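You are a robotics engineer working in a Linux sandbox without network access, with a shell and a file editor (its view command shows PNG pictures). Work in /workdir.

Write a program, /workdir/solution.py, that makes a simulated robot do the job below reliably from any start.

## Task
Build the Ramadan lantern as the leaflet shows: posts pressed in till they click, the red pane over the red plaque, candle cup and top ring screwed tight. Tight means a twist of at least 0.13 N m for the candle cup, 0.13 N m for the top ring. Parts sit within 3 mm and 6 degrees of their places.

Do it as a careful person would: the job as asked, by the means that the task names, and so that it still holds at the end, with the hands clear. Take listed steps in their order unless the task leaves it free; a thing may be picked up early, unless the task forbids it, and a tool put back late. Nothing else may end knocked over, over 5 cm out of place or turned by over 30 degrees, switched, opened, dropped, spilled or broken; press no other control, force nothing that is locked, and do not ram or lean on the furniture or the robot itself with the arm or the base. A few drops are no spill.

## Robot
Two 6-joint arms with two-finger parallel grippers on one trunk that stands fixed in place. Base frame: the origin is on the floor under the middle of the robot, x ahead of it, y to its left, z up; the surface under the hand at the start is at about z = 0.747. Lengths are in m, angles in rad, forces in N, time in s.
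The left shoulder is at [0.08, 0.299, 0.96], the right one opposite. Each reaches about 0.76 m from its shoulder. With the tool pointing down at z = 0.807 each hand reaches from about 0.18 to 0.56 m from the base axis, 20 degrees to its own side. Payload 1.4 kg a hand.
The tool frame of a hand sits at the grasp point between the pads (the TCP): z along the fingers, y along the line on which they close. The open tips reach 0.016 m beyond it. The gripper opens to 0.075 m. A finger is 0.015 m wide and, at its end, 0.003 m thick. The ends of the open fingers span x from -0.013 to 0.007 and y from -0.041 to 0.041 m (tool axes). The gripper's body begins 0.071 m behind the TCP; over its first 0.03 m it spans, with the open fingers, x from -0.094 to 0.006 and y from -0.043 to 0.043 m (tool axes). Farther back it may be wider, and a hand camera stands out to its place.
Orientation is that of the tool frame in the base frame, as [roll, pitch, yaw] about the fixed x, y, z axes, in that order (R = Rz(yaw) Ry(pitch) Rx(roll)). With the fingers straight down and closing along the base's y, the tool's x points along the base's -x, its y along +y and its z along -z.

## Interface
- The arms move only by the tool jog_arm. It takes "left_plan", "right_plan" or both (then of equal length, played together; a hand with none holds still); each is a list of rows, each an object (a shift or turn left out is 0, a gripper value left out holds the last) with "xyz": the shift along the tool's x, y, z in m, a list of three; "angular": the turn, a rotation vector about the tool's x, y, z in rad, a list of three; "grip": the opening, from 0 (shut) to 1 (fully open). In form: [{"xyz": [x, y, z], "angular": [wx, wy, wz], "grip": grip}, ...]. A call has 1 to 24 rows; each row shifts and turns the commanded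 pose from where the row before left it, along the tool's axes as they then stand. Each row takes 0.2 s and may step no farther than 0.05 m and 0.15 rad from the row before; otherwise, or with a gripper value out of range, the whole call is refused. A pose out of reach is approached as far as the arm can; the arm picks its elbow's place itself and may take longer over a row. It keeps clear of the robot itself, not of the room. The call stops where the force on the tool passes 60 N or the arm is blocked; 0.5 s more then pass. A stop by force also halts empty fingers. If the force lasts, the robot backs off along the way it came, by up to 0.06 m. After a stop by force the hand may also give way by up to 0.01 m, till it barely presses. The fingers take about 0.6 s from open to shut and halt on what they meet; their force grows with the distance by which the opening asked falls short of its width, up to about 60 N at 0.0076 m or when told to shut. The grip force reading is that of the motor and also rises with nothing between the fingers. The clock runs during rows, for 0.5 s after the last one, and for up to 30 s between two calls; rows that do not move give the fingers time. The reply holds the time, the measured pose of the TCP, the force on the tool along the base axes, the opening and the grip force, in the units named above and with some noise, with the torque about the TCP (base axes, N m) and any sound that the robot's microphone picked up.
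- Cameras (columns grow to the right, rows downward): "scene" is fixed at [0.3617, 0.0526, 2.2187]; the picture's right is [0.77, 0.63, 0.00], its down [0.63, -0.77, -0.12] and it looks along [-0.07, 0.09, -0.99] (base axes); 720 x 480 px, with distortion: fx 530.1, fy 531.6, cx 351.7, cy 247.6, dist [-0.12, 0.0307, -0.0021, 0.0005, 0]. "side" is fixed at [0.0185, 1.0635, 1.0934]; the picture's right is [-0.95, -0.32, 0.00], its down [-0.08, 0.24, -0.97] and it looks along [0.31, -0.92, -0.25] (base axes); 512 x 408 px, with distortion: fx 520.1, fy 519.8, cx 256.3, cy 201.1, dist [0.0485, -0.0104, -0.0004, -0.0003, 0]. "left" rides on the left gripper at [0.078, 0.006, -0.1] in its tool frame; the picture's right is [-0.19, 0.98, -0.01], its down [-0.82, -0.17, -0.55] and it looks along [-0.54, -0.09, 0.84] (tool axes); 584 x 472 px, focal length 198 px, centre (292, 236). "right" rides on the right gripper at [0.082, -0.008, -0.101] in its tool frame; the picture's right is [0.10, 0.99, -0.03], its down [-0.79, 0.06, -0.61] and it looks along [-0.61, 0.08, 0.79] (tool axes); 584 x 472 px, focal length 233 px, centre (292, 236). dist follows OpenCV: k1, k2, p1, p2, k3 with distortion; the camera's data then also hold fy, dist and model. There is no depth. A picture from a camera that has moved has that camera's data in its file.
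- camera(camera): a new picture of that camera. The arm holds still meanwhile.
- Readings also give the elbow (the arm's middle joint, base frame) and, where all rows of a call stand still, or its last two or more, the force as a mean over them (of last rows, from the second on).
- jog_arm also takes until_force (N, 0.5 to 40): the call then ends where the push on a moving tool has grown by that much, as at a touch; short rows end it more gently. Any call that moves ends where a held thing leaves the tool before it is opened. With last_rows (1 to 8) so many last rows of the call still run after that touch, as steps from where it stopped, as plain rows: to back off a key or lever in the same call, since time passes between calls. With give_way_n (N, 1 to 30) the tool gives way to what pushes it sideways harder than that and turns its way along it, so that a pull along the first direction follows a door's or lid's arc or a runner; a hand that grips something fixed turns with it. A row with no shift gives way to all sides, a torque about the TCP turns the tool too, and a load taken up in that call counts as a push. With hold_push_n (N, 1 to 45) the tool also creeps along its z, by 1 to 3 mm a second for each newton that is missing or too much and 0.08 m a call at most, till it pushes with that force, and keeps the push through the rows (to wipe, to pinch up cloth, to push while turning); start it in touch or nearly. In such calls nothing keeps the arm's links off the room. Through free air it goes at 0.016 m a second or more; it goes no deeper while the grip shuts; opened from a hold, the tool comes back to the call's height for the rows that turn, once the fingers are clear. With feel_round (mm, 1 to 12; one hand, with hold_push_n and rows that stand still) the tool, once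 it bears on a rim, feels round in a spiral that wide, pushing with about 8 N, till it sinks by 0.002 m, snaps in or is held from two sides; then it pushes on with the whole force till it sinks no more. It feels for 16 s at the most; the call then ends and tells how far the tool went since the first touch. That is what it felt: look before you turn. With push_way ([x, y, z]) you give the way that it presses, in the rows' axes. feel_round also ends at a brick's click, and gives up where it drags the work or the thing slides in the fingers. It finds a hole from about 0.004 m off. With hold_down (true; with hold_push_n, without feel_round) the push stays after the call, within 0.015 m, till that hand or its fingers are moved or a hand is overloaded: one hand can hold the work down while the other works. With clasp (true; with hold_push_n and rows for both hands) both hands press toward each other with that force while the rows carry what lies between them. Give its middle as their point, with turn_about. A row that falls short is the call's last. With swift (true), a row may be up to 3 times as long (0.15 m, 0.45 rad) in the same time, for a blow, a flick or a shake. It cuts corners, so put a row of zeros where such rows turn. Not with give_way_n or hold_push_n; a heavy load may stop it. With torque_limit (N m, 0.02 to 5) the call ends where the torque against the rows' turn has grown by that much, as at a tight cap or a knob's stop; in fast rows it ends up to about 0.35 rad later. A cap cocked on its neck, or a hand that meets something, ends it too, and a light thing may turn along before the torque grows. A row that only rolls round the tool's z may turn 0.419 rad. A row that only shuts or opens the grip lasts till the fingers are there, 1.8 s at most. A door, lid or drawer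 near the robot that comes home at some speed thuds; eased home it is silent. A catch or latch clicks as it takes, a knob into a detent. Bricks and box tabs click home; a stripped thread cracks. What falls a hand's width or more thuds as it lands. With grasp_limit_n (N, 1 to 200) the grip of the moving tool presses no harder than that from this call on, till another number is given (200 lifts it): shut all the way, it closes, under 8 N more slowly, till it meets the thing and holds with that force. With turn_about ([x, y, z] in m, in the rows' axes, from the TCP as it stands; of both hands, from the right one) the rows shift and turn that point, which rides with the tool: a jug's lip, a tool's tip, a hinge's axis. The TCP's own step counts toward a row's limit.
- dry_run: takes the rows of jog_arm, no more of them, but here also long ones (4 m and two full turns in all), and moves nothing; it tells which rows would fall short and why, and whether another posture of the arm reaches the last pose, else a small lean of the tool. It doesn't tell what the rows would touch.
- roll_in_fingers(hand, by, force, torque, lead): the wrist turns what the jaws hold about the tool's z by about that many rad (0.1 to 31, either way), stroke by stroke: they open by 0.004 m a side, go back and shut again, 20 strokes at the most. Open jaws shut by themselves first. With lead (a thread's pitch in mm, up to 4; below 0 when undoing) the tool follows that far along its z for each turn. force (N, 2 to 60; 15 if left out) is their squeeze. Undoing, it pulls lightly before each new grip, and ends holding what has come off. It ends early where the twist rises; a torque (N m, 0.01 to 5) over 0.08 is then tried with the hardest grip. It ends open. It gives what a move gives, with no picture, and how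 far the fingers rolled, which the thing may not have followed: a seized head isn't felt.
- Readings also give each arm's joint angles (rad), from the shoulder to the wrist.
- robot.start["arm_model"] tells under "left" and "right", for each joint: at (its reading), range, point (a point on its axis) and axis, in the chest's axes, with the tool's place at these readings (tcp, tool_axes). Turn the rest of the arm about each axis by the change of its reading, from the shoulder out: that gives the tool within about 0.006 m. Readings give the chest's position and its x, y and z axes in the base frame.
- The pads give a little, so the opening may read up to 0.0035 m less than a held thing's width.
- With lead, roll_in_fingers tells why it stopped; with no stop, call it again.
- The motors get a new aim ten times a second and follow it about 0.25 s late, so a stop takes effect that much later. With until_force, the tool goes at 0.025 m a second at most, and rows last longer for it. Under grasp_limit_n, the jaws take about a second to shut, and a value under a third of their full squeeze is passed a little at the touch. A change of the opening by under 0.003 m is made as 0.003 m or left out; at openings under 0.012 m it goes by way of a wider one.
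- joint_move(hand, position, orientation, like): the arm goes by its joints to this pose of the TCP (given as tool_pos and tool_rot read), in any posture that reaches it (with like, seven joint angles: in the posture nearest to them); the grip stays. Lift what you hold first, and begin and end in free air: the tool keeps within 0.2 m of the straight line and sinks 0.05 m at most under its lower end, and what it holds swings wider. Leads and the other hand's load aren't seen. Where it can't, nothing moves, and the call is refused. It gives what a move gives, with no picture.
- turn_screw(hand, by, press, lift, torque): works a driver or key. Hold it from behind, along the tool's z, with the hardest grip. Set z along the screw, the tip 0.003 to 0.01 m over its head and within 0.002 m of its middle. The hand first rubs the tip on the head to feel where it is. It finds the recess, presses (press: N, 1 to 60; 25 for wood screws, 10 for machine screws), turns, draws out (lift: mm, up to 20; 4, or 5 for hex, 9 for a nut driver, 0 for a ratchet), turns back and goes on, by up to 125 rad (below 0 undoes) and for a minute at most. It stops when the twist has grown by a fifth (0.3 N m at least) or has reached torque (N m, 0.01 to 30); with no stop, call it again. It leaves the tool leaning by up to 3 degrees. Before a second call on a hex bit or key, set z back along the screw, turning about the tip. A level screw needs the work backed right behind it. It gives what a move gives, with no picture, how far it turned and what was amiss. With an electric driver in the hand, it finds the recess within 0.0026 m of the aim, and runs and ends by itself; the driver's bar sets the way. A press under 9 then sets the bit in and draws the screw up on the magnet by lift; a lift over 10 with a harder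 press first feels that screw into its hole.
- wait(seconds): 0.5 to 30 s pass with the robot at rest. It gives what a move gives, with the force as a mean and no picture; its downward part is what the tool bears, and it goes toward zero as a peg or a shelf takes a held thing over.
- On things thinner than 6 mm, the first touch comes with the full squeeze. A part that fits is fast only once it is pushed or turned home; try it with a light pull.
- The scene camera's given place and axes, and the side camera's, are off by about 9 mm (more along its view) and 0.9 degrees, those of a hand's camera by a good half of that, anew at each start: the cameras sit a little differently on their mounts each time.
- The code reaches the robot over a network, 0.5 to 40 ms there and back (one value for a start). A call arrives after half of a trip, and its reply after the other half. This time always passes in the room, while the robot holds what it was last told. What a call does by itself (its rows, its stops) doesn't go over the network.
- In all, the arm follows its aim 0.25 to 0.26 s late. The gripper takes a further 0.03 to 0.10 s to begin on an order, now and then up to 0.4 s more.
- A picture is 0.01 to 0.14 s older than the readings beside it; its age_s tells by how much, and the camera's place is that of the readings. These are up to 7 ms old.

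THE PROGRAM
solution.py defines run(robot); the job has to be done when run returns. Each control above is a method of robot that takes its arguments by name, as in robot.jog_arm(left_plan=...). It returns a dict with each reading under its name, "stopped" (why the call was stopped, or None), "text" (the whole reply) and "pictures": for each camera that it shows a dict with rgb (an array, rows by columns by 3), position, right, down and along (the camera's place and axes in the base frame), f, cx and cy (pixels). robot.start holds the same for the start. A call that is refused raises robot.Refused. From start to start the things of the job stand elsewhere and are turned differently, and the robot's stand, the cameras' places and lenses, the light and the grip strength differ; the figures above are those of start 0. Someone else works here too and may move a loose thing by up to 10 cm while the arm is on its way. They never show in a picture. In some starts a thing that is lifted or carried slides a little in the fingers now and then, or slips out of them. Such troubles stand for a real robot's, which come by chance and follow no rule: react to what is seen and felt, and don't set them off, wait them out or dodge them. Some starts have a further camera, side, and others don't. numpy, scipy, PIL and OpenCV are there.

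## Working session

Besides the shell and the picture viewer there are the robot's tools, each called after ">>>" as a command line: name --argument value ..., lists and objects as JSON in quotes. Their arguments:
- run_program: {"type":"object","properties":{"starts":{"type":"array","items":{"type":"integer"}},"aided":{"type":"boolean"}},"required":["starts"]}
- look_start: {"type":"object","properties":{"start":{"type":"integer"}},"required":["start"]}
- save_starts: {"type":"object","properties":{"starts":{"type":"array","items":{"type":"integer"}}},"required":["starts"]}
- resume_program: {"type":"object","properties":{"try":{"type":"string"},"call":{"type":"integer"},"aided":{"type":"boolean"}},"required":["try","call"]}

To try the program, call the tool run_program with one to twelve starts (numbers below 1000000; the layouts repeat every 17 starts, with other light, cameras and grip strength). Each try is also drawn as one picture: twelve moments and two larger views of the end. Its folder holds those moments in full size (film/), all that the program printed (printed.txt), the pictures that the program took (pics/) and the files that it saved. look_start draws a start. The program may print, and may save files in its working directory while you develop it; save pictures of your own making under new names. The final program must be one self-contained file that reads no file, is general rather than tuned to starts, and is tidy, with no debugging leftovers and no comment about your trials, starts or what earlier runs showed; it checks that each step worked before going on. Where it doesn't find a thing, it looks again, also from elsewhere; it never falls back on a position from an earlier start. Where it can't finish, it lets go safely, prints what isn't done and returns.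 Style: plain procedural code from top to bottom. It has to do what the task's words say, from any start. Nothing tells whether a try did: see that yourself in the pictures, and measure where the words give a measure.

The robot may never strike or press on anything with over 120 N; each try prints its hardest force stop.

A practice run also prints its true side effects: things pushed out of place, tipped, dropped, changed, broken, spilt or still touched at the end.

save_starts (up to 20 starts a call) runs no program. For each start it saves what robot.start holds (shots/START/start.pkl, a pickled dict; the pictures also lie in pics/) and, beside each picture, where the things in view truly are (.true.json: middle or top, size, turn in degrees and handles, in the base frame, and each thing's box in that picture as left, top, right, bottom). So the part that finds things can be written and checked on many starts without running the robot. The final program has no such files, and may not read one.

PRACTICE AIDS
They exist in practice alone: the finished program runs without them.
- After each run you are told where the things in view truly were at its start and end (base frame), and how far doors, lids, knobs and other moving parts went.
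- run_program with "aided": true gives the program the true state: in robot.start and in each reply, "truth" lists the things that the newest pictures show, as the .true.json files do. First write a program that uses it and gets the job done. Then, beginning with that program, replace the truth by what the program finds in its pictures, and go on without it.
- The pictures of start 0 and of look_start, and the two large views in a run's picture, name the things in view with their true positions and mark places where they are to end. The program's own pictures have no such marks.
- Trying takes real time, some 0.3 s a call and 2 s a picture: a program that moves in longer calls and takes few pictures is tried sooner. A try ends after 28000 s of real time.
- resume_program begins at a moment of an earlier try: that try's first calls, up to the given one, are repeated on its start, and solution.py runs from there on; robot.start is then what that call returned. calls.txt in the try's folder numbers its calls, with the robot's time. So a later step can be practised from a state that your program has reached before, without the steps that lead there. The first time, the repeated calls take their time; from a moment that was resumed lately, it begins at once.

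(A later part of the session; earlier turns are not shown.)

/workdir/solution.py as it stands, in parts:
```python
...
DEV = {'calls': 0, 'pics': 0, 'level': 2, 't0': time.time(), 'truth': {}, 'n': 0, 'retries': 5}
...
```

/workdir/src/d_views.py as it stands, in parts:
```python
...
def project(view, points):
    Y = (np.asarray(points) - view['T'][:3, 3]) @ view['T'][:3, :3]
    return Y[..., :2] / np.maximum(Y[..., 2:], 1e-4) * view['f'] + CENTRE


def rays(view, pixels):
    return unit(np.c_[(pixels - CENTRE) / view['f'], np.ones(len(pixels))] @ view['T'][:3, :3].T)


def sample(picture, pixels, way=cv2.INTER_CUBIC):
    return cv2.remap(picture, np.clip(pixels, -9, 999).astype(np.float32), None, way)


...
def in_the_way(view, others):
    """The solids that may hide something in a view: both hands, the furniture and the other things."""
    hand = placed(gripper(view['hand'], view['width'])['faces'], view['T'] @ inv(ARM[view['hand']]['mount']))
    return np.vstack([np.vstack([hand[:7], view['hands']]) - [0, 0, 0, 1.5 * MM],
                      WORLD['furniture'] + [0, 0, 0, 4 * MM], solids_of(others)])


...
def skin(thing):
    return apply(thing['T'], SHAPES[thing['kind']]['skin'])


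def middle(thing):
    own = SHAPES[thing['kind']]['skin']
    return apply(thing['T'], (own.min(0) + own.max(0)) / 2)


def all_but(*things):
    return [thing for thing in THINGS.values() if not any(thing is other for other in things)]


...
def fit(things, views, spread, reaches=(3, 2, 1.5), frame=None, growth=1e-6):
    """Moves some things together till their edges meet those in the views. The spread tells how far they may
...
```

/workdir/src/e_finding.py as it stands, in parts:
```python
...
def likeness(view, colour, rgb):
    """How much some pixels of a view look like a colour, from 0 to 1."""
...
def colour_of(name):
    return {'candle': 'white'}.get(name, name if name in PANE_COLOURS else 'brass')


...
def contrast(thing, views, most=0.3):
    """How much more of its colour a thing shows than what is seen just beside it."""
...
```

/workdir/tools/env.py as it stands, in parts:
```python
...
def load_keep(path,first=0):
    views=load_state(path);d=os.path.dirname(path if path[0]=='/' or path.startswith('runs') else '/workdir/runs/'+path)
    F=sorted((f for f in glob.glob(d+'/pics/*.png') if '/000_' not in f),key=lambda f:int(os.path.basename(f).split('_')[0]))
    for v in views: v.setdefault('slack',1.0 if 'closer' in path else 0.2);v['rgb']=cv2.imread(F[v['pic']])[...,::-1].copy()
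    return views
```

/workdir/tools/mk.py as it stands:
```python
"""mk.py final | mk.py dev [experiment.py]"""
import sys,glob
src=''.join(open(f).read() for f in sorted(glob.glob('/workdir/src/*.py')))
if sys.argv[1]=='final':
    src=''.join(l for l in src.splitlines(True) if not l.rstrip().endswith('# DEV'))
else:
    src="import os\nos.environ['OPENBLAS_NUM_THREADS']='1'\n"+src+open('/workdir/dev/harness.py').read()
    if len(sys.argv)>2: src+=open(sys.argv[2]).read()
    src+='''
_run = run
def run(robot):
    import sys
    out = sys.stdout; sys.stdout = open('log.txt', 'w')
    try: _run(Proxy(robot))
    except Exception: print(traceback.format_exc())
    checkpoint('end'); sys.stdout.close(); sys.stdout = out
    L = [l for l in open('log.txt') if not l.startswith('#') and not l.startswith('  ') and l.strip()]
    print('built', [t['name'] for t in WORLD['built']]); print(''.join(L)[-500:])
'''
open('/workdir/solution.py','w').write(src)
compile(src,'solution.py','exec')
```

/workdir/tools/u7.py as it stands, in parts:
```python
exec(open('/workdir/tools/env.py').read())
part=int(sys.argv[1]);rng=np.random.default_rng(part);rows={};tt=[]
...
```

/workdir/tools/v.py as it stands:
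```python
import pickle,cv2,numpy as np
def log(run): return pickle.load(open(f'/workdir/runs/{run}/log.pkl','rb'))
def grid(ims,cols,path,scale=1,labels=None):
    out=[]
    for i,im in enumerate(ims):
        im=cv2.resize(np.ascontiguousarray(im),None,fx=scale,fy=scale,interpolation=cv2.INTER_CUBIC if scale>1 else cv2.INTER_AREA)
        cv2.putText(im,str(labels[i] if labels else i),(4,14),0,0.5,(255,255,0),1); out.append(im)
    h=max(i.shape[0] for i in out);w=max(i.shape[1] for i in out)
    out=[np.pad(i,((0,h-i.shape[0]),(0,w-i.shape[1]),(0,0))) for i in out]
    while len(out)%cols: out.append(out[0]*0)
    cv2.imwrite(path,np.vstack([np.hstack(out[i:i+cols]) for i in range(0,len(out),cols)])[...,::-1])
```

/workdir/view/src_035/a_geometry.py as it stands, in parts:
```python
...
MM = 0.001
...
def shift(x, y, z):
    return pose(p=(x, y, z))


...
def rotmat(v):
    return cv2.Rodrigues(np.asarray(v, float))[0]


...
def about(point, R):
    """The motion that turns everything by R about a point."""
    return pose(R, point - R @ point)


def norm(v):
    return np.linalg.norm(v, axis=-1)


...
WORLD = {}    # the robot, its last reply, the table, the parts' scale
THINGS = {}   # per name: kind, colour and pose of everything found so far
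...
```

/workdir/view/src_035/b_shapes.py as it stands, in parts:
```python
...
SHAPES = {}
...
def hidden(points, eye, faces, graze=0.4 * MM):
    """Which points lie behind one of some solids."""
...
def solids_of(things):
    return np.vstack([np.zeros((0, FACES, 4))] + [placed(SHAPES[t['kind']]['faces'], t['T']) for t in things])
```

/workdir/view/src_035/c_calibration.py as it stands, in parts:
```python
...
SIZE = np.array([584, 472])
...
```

```bash
cd /workdir && cat > tools/u8.py <<'EOF'
exec(open('/workdir/tools/env.py').read())
def contrast2(thing, views, points):
    own, sums = solids_of([thing]), np.zeros((2, 2))
    for view in views:
        eye, pixels = view['T'][:3, 3], project(view, points)
        low, high = np.clip([pixels.min(0) - 6, pixels.max(0) + 6], 0, SIZE - 1)
        pixels = np.random.default_rng(0).uniform(low, high, (400, 2))
        near, far = (eye + rays(view, pixels) * (norm(middle(thing) - eye) + more) for more in (0, 0.15))
        free = ~hidden(near, eye, in_the_way(view, all_but(thing)))
        looks = likeness(view, colour_of(thing['name']), sample(view['rgb'], pixels[None], cv2.INTER_LINEAR))[0]
        beside = hidden(far, eye, own, -6 * MM) & ~hidden(far, eye, own, -1.5 * MM)
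        sums += [(looks[free & part].sum(), (free & part).sum()) for part in (hidden(far, eye, own), beside)]
    return np.subtract(*sums[:, 0] / (sums[:, 1] + 5))
for k in ['0452_closerpost3','0525_closerpost2','0579_closerpost2','0613_closerpost2']:
    views=load_keep(f'runs/035_start43/keep_{k}.pkl');t=THINGS['post '+k[-1]];T=t['T'];m=middle(t);print(k)
    for turn in (0,np.pi):
        rows=[]
        for along in range(-18,19,3):
            t['T']=about(m,rotmat(turn*T[:3,1]))@T@shift(0,0,along*MM)
            s=fit([t],views,(6,6,6,6,6,10),(4,3,2))[0]
            z=SHAPES['post']['skin'][:,2]/WORLD['mm']
            e=[contrast2(t,views,skin(t)[w]) for w in (z<13,z>110)]
            rows.append((s+sum(e)/4,(middle(t)-m)@T[:3,2]*1000,s,contrast(t,views,1),*e))
        for r in sorted(rows)[::-1][:2]: print('  ',int(turn),np.array(r))
EOF
python3 tools/u8.py
```

```text
0452_closerpost3
   0 [ 1.07 -0.42  0.77  0.62  0.52  0.7 ]
   0 [ 1.02 -3.01  0.72  0.58  0.48  0.72]
   3 [ 0.97 -0.69  0.74  0.55  0.53  0.42]
   3 [0.97 1.76 0.72 0.57 0.52 0.46]
0525_closerpost2
   0 [ 0.69 13.37  0.56  0.27  0.29  0.22]
   0 [0.69 6.73 0.56 0.3  0.33 0.17]
   3 [ 0.79 11.15  0.68  0.28  0.1   0.34]
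   3 [ 0.76 20.54  0.66  0.21  0.12  0.28]
0579_closerpost2
   0 [0.79 1.98 0.6  0.31 0.45 0.33]
   0 [0.78 3.03 0.57 0.32 0.48 0.35]
   3 [0.76 4.12 0.59 0.29 0.36 0.29]
   3 [0.73 9.05 0.58 0.32 0.34 0.27]
0613_closerpost2
   0 [ 0.63 -0.8   0.46  0.48  0.41  0.28]
   0 [ 0.62 -3.84  0.44  0.47  0.42  0.31]
   3 [ 0.6  -0.04  0.45  0.45  0.4   0.2 ]
   3 [0.59 1.34 0.45 0.44 0.36 0.2 ]
```

```bash
cd /workdir && cat > tools/lint.py <<'EOF'
import ast,sys,builtins,symtable,re
src=open('/workdir/solution.py').read();tree=ast.parse(src)
top=symtable.symtable(src,'s','exec');defined={s.get_name() for s in top.get_symbols() if s.is_assigned() or s.is_imported() or s.is_namespace()}
used=set()
def walk(t):
    for s in t.get_symbols():
        if s.is_referenced() and (s.is_global() or t is top):
            used.add(s.get_name())
            if s.get_name() not in defined and not hasattr(builtins,s.get_name()): print('undefined',s.get_name(),t.get_name())
        if t is not top and s.is_local() and not s.is_referenced() and not s.get_name().startswith(('_','.')):
            def inner(t,n): return any(n in [x.get_name() for x in c.get_symbols() if x.is_free()] or inner(c,n) for c in t.get_children())
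            if not inner(t,s.get_name()): print('unused local',s.get_name(),t.get_name())
    for c in t.get_children(): walk(c)
walk(top);print('unused',defined-used)
L=src.split('\n');print(len(L),'lines; over 120:',sum(len(l)>120 and '# DEV' not in l for l in L),'max',max(len(l) for l in L if '# DEV' not in l))
EOF
python3 tools/mk.py final && python3 tools/lint.py; python3 tools/mk.py dev && python3 tools/lint.py; (python3 tools/u5.py 0 > view/u5a.txt 2>&1 & python3 tools/u5.py 1 > view/u5b.txt 2>&1; wait); tail -n 12 view/u5a.txt view/u5b.txt | cut -c1-200
```

```text
unused local spacing rim
unused local spacing ribs
unused local star roof_stars
unused local points outline
unused local along outline
unused local half gripper
unused local side gripper
unused local arms lens_poses
unused local things all_but
unused local points best_views
unused local others best_views
unused local cuts edges_near
unused local fingers learn_greys
unused local part mosaic
unused local edges_at places_by_rim
unused local tint_at places_by_rim
unused local free contrast
unused local looks contrast
unused local moves likely_poses
unused local volume find_parts
unused local page read_leaflet
unused local leeway find_blocks
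unused local spots turn_to_plaque
unused local hand effort
unused local shares route
unused local count place_option
unused local seats hand_over_option
unused local taken seats_for
unused local force aims_for
unused local point twist
unused local slid measure_load
unused {'run'}
2097 lines; over 120: 25 max 141
unused local spacing rim
unused local spacing ribs
unused local star roof_stars
unused local points outline
unused local along outline
unused local half gripper
unused local side gripper
unused local arms lens_poses
unused local things all_but
unused local points best_views
unused local others best_views
unused local cuts edges_near
unused local fingers learn_greys
unused local part mosaic
unused local edges_at places_by_rim
unused local tint_at places_by_rim
unused local free contrast
unused local looks contrast
unused local moves likely_poses
unused local volume find_parts
unused local page read_leaflet
unused local leeway find_blocks
unused local spots turn_to_plaque
unused local hand effort
unused local shares route
unused local count place_option
unused local seats hand_over_option
unused local taken seats_for
unused local force aims_for
unused local point twist
unused local names tell
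unused {'restore'}
2206 lines; over 120: 33 max 208
Still running in the background as job /tmp/bash_jobs.1000/a7094ef660d2 (pid 9501).
```

```bash
cd /workdir && cat src/g_motion.py
```

```text
# ---------------------------------------------------------------- moving and looking
# A step that doesn't work raises RuntimeError, with what was seen or felt.

GIVE = 1 / np.array([400, 400, 400, 20, 20, 15])   # how far a motor falls behind its aim, rad per N m
STILL = {'xyz': [0, 0, 0]}


def require(condition, trouble):
    if not condition:
        raise RuntimeError(trouble)


def reading(hand, name):
    return WORLD['reply'][f'{hand}_{name}']


def read_pose(hand):
    return pose(Rotation.from_euler('xyz', reading(hand, 'tool_rot')).as_matrix(), reading(hand, 'tool_pos'))


def lens_pose(picture):
    u, _, vt = np.linalg.svd(np.column_stack([picture['right'], picture['down'], picture['along']]))
    return pose(u @ vt, picture['position'])


def posture(hand):
    return inverse(hand, read_pose(hand))


def tool(hand):
    return true_pose(hand, posture(hand), ARM[hand])


def jog(hand, rows, **options):
    """Plays some rows, and keeps track of the load: where it is, whether it has clicked home or has been lost."""
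    arm = ARM[hand]
    for first in range(0, len(rows), 24):
        reply = WORLD['reply'] = WORLD['robot'].jog_arm(**{hand + '_plan': rows[first:first + 24]}, **options)
        trouble = reply['stopped'] or 'out of reach' in reply['text'] and 'out of reach'
        for side, load in [(side, ARM[side]['load']) for side in HANDS if ARM[side]['load']]:
            load['T'] = tool(side) @ load['hold'] if side == hand else load['T']
            load['fast'] |= load['kind'] == 'post' and 'snap' in str(reply.get('heard'))
            if reading(side, 'width') < load['width'] / 2:
                ARM[side]['load'], trouble = None, f"the {load['name']} has slipped out"
                load['T'] = raised(load['T'], WORLD['table'] - skin(load)[:, 2].min())
        if trouble:
            arm.update(aim=posture(hand), goal=tool(hand), lag=np.zeros(6))
            raise RuntimeError(trouble)


def drive(hand, aims, still=0, **options):
    """Leads the motors' aims through some postures."""
    poses = [forward(hand, ARM[hand]['aim'])]
    for a, b in zip([ARM[hand]['aim'], *aims], aims):
        coarse = np.array([forward(hand, q) for q in np.linspace(a, b, 7)])
        steps = np.linalg.inv(coarse[:-1]) @ coarse[1:]
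        count = int(6 * max(norm(steps[:, :3, 3]).max() / 0.042, norm(rotvec(steps[:, :3, :3])).max() / 0.13)) + 1
        poses += [forward(hand, q) for q in np.linspace(a, b, count + 1)[1:]]
    steps = [inv(A) @ B for A, B in zip(poses, poses[1:])]
    ARM[hand]['aim'] = aims[-1]
    jog(hand, [{'xyz': D[:3, 3].tolist(), 'angular': rotvec(D[:3, :3]).tolist()} for D in steps] + [STILL] * still, **options)


def set_jaws(hand, opening, force=200):
    jog(hand, [{'grip': min(float(opening) / OPEN, 1.0)}], grasp_limit_n=force)


def pushing(hand, q, force):
    """How far the aims have to lie beyond a posture for the pads to push down with a force."""
    places, axes, R = skeleton(q)
    levers = places[5] - R @ (WRIST - PAD * UP) - places
    return (GIVE + ARM[hand]['flex']) * np.cross(levers, axes)[:, 2] * force


def aims_for(hand, poses, force=0.0):
    postures = [joints_for(hand, T, 0.0) for T in poses]
    require(all(q is not None for q in postures), f"the {hand} hand can't reach that far")
    ARM[hand]['goal'] = poses[-1]
    return [q + ARM[hand]['lag'] + pushing(hand, q, force) for q in postures]


def glide(hand, T, step=0.012, force=0.0, still=0):
    """Moves the tool in a straight line."""
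    drive(hand, aims_for(hand, line(ARM[hand]['goal'], T, step), force), still)


def twist(hand, point, angle, force=0.0):
    """Turns the tool clockwise about the upright through a point."""
    turns = np.linspace(0, -angle, int(abs(angle) / 0.125) + 2)[1:]
    drive(hand, aims_for(hand, [about(point, rz(turn)) @ ARM[hand]['goal'] for turn in turns], force))


def off_goal(hand):
    """How far the foot of the load, or the middle of the pads, is from where it should be."""
    tip = ARM[hand]['load']['hold'][:3, 3] if ARM[hand]['load'] else PAD * UP
    return apply(tool(hand), tip) - apply(ARM[hand]['goal'], tip)


def home_in(hand, T, tolerance=0.4 * MM):
    """Moves the tool in a straight line, then shifts the aims till it really is there."""
    arm = ARM[hand]
    glide(hand, T, 0.008)
    for _ in range(6):
        note('     home', off_goal(hand) * 1000, reading(hand, 'force'), level=2 if norm(reading(hand, 'force')) > 8 or _ == 5 else 3)  # DEV
        if norm(off_goal(hand) * [1, 1, 0.5]) < tolerance:
            break
        require(norm(off_goal(hand)) < 0.003 or norm(reading(hand, 'force')) < 14, f'the {hand} hand has met something')
        arm['lag'] = arm['lag'] + 0.6 * (joints_for(hand, T, 0.0) - posture(hand))
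        arm['lag'] /= max(1, np.abs(arm['lag']).max() / 0.15)
        glide(hand, T)


def solids_now(hand):
    return arm_solids(hand, posture(hand), reading(hand, 'width'))


def room_for(hand, *left_out):
    return obstacles(all_but(ARM[hand]['load'], *left_out), [solids_now(OTHER[hand])])


def way_to(hand, q, detours=150):
    return route(hand, posture(hand), q, reading(hand, 'width'), room_for(hand), ARM[hand]['load'], detours)


def travel(hand, q, still=1):
    """Takes an arm to a posture, round whatever is in the way."""
    arm = ARM[hand]
    require(q is not None, f"the {hand} hand can't reach that far")
    if effort(hand, posture(hand), q) > 0.015:
        way = way_to(hand, q)
        require(way, f'no free way for the {hand} arm')
        arm.update(goal=true_pose(hand, q, arm), lag=np.zeros(6), amend=np.eye(4))
        drive(hand, [b for a, b in zip([posture(hand), *way], way) if norm(b - a) > 1e-6], still)


def park(hand):
    """Takes an arm aside; the other one first, if that is in its way."""
    for side in [hand] if way_to(hand, PARKED[hand]) else [OTHER[hand], hand]:
        travel(side, PARKED[side], 0)


def look(hand):
    arm, picture = ARM[hand], WORLD['robot'].camera(camera=hand)['pictures'][hand]
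    view = {'hand': hand, 'q': inverse(hand, lens_pose(picture) @ inv(arm['bracket'])), 'rgb': picture['rgb'],
            'f': arm['f'], 'slack': 0.2, 'width': reading(hand, 'width'),
            'other': (posture(OTHER[hand]), reading(OTHER[hand], 'width'))}
    place_views([view])
    return {**view, 'T': arm['amend'] @ view['T']}


def survey_postures(hand, first):
    """Postures of all sorts, high over the table, that look at the whole bench."""
    postures = []
    for i, heading in enumerate(np.linspace(*{'left': (1.35, -0.85), 'right': (-0.6, 1.0)}[hand], 22), first):
        far, high, tilt, lean, roll = (0.5 + i * np.array([0.618, 0.414, 0.732, 0.449, 0.16])) % 1
        R = pointing(heading, 0.65 * tilt) @ rx(0.9 * lean - 0.45) @ rz(1.6 * np.sin(2 * np.pi * roll))
        reached = (joints_for(hand, pose(R, FOOT[hand] + rz(heading) @ [reach, 0, 0.09 * high - 0.005]), 0.06)
                   for reach in np.arange(0.26 + 0.08 * far + 0.05 * tilt, 0.2, -0.02))
        postures += [q for q in reached if q is not None][:1]
    return postures


def wake(robot):
    WORLD.update(robot=robot, reply=robot.start, errors=np.zeros(2 * len(ARM_SPREAD)), table=0.75,
                 furniture=TRUNK, built=[], missed=[], troubles=0)
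    make_shapes(1.0)
    for hand in HANDS:
        picture = robot.start['pictures'][hand]
        ARM[hand] = {'bracket': inv(read_pose(hand)) @ lens_pose(picture), 'f': picture['f'], 'load': None,
                     'aim': posture(hand), 'goal': read_pose(hand), 'lag': np.zeros(6), 'amend': np.eye(4)}
        ARM[hand].update(arm_from(np.zeros(len(ARM_SPREAD)), hand))


def find_all(views, points):
    """Finds the leaflet, the plinth, the furniture and the parts."""
    THINGS.clear()
    learn_greys(views)
    require(find_leaflet(views, points), 'the leaflet is not to be seen')
    level_on(THINGS['leaflet'], views)
    WORLD['panes'] = read_leaflet(views)
    require(find_plinth(views), 'the plinth is not to be seen')
    level_on(THINGS['plinth'], views)
    WORLD['built'] = [THINGS['plinth']]
    require(turn_to_plaque(views), 'the red plaque is not to be seen')
    blocks = find_blocks(views, BOARD * WORLD['mm'], np.multiply((250, 280), WORLD['mm']), 0.003, 2)
    blocks += find_blocks(views, 0.085, (0.22, 0.286), 0.016, 1)
    trunk = pose(rz(bearing(foot('left') - foot('right')) - QUARTER), foot('left')) @ shift(*-FOOT['left'])
    WORLD['furniture'] = np.array([*placed(TRUNK, trunk), *map(faces_of, blocks)])
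    missing = find_parts(['roof', *POSTS, 'cup', 'ring', *PANE_COLOURS, 'candle'], views, bench())
    find_parts(missing, views, bench())


def survey(views):
    """Looks all over the bench, adding to some views; calibrates the arms from them, and finds what is there."""
    for hand in HANDS:
        drive(hand, [PARKED[hand]])
    for hand, first in product(HANDS, [len(views)]):
        for q in survey_postures(hand, first):
            drive(hand, [q], 2)
            views.append(look(hand))
        drive(hand, [PARKED[hand]])
    keep('survey', views)  # DEV
    find_all(views, calibrate(views))
    checkpoint('survey')  # DEV
```

```bash
cd /workdir && for i in $(seq 56); do [ -f /tmp/bash_jobs.1000/a7094ef660d2/rc ] && break; sleep 10; done; tail -n 14 view/u5a.txt view/u5b.txt | cut -c1-200; cat tools/u5.py
```

```text
==> view/u5a.txt <==
8 031_start37/keep_0739 pane (11,-0.07) 1 [ 2.  7. -1.] [0.88 0.3 ] [0.72 0.27]
9 031_start37/keep_0960 ring (9,0.11) 1 [-7.  5.  1.] [0.73 0.3 ] [0.55 0.3 ]
10 035_start39/keep_0500 post (6,0.07) 1 [ -0.  -0. -31.] [0.88 0.05] [0.8  0.26]
11 035_start39/keep_0620 pane (14,0.01) 1 [ 1. -0. 16.] [0.82 0.3 ] [0.61 0.3 ]
12 035_start39/keep_0741 pane (17,-0.09) 1 [-2. -3.  0.] [0.82 0.3 ] [0.81 0.3 ]
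13 035_start43/keep_0376 post (10,0.04) 1 [-0.  0.  3.] [0.72 0.3 ] [0.73 0.3 ]
14 035_start43/keep_0740 pane (5,-0.10) 1 [ 1. -3. -0.] [0.79 0.3 ] [0.69 0.3 ]
15 035_start43/keep_0927 pane (9,-0.10) 1 [ 2.  3. -1.] [0.86 0.3 ] [0.73 0.3 ]
16 035_start54/keep_0361 candle (12,-0.23) 1 [ 0. -0. 11.] [ 0.56 -0.05] [ 0.7  -0.24]
17 035_start54/keep_0391 candle (18,0.13) 1 [-0. -1. 24.] [ 0.63 -0.04] [ 0.72 -0.29]
18 035_start54/keep_0539 post (18,-0.15) 1 [21. -8. 29.] [ 0.84 -0.01] [0.54 0.2 ]
19 035_start54/keep_0601 post (9,-0.06) 1 [-5.  2. 18.] [0.66 0.3 ] [0.59 0.3 ]
20 035_start54/keep_0641 post (14,-0.08) 1 [  1.  -1. -13.] [0.59 0.3 ] [0.69 0.3 ]
{'cup': '0/12', 'candle': '4/11', 'post': '6/35', 'pane': '10/28', 'roof': '0/7', 'ring': '1/9'} time 6.603107898843055

==> view/u5b.txt <==
10 031_start37/keep_0721 pane (10,0.09) 1 [ 6.  5. -0.] [0.67 0.3 ] [0.75 0.3 ]
11 031_start37/keep_0749 pane (5,0.11) 1 [5. 6. 1.] [0.86 0.3 ] [0.64 0.3 ]
12 035_start39/keep_0114 cup (7,0.08) 1 [-3.  2.  6.] [0.68 0.3 ] [0.47 0.3 ]
13 035_start39/keep_0449 post (8,-0.01) 1 [-0.  1.  6.] [0.84 0.3 ] [0.8 0.3]
14 035_start39/keep_0692 pane (10,0.06) 1 [-1. -8. -1.] [0.87 0.3 ] [0.67 0.1 ]
15 035_start39/keep_0776 pane (11,0.08) 1 [ 0. -4. -2.] [0.77 0.3 ] [0.67 0.3 ]
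16 035_start42/keep_0497 post (12,0.06) 1 [ 2. -1. 10.] [0.76 0.3 ] [0.65 0.3 ]
17 035_start46/keep_0506 post (11,0.10) 1 [  0.   0. -23.] [0.78 0.21] [0.74 0.29]
18 035_start46/keep_0705 pane (17,0.02) 1 [-2.  7.  4.] [0.75 0.28] [0.59 0.3 ]
19 035_start46/keep_0759 pane (9,0.34) 1 [-4. -1.  0.] [0.8 0.3] [0.62 0.3 ]
20 035_start54/keep_0366 candle (15,-0.13) 1 [ 0.  1. 25.] [ 0.53 -0.02] [ 0.67 -0.25]
21 035_start54/keep_0549 post (15,-0.00) 1 [ -1.   0. -24.] [ 0.84 -0.07] [ 0.78 -0.03]
22 035_start54/keep_0611 post (6,0.22) 1 [-7.  3. 13.] [0.64 0.29] [0.57 0.3 ]
{'cup': '1/14', 'candle': '2/11', 'post': '8/35', 'pane': '12/30', 'roof': '0/7', 'ring': '0/7'} time 6.611672034630408
exec(open('/workdir/tools/env.py').read())
def keep(*a): pass
LAST=[]
def note(*a,level=1): LAST[:]=a
part=int(sys.argv[1]);rng=np.random.default_rng(part);rows={};ims=[];tt=[]
F=sorted(glob.glob('runs/03*/keep_*measure.pkl'))
for f in F[part::4]:
    if 'start37' in f and 470<int(f.split('keep_')[1][:4])<560: continue
    views=load_keep(f)
    if len(views)!=2: continue
    hand=holder();t=ARM[hand]['load'];T=t['T'];G=tool(hand)
    s0=fit([t],views,(.01,)*6,(1.5,))[0],contrast(t,views)
    slide=rng.uniform(5,18)*MM*(1 if t['kind'] in LONG else 0.5);turn=rng.normal(0,0.12)
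    if len(sys.argv)>2: slide=turn=0
    t['T']=about(apply(G,PAD*UP),rotmat(G[:3,1]*turn))@raised(T,slide)
    t0=time.time();msg=''
    try: measure_load(hand,views,True)
    except RuntimeError as e: msg=str(e)
    tt.append(time.time()-t0)
    err=(inv(G)@t['T']-inv(G)@T)[:3,3]*1000
    rows.setdefault(t['kind'],[]).append(norm(err)>2.5)
    if norm(err)>2.5:
        print(len(ims)//2,f[5:-12],t['kind'],f"({slide*1000:.0f},{turn:.2f})",LAST[1],((t['T']-T)[:3,3]*1000).round(),np.array(s0),np.array([fit([t],views,(.01,)*6,(1.5,))[0],contrast(t,views)]))
        ims+=[draw(v,[t],size=260,pad=20) for v in views]
print({k:f'{sum(r)}/{len(r)}' for k,r in rows.items()},'time',np.mean(tt))
if part==0 and ims: grid(ims[:28],7,'view/a.png')
```

```bash
cd /workdir && (timeout 560 python3 tools/u5.py 0 n > view/u5a.txt 2>&1 & timeout 560 python3 tools/u5.py 1 n > view/u5b.txt 2>&1; wait); tail -n 14 view/u5a.txt view/u5b.txt | cut -c1-200
```

```text
==> view/u5a.txt <==
0 030_start21/keep_0340 candle (0,0.00) 1 [-0. -0.  8.] [0.53 0.05] [0.75 0.02]
1 030_start25/keep_0699 pane (0,0.00) 1 [-0.  1.  8.] [0.65 0.3 ] [0.82 0.3 ]
2 030_start25/keep_0727 pane (0,0.00) 1 [0. 0. 9.] [0.7 0.3] [0.88 0.3 ]
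3 035_start39/keep_0683 pane (0,0.00) 1 [0. 2. 2.] [0.85 0.3 ] [0.85 0.3 ]
4 035_start43/keep_0376 post (0,0.00) 1 [-0.  0.  3.] [0.72 0.3 ] [0.73 0.3 ]
5 035_start54/keep_0361 candle (0,0.00) 1 [ 0. -0. 11.] [ 0.56 -0.05] [ 0.65 -0.25]
6 035_start54/keep_0641 post (0,0.00) 1 [ 4. -2. -2.] [0.59 0.3 ] [0.63 0.3 ]
{'cup': '0/12', 'candle': '2/11', 'post': '2/35', 'pane': '3/28', 'roof': '0/7', 'ring': '0/9'} time 2.8678489596235988

==> view/u5b.txt <==
0 030_start21/keep_0344 candle (0,0.00) 1 [-0.  0. 12.] [0.61 0.11] [0.75 0.04]
1 030_start21/keep_0615 pane (0,0.00) 1 [ 0.  4. -0.] [0.77 0.3 ] [0.81 0.28]
2 030_start25/keep_0429 post (0,0.00) 1 [1. 4. 0.] [0.87 0.3 ] [0.88 0.3 ]
3 030_start25/keep_0642 pane (0,0.00) 1 [ 5. -1.  0.] [0.56 0.3 ] [0.77 0.3 ]
4 030_start25/keep_0705 pane (0,0.00) 1 [ 0. -0. 13.] [0.67 0.3 ] [0.83 0.3 ]
5 030_start25/keep_0730 pane (0,0.00) 1 [ 0.  0. 13.] [0.66 0.3 ] [0.8 0.3]
6 031_start37/keep_0721 pane (0,0.00) 1 [ 6.  4. -0.] [0.67 0.3 ] [0.75 0.3 ]
7 035_start43/keep_0746 pane (0,0.00) 1 [-2.  2. -0.] [0.73 0.3 ] [0.64 0.3 ]
8 035_start46/keep_0705 pane (0,0.00) 1 [-0.  2.  2.] [0.75 0.28] [0.73 0.29]
9 035_start54/keep_0611 post (0,0.00) 1 [-5.  2. -1.] [0.64 0.29] [0.68 0.3 ]
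{'cup': '0/14', 'candle': '1/11', 'post': '2/35', 'pane': '7/30', 'roof': '0/7', 'ring': '0/7'} time 2.9080959054139943
```

```bash
cd /workdir && python3 tools/mk.py dev && cp -r src view/src_036 && df -h /workdir | tail -1 && free -g | head -2
```

```text
/dev/vda        252G  4.9G   77G   6% /
               total        used        free      shared  buff/cache   available
Mem:               3           0           3           0           0           3
```

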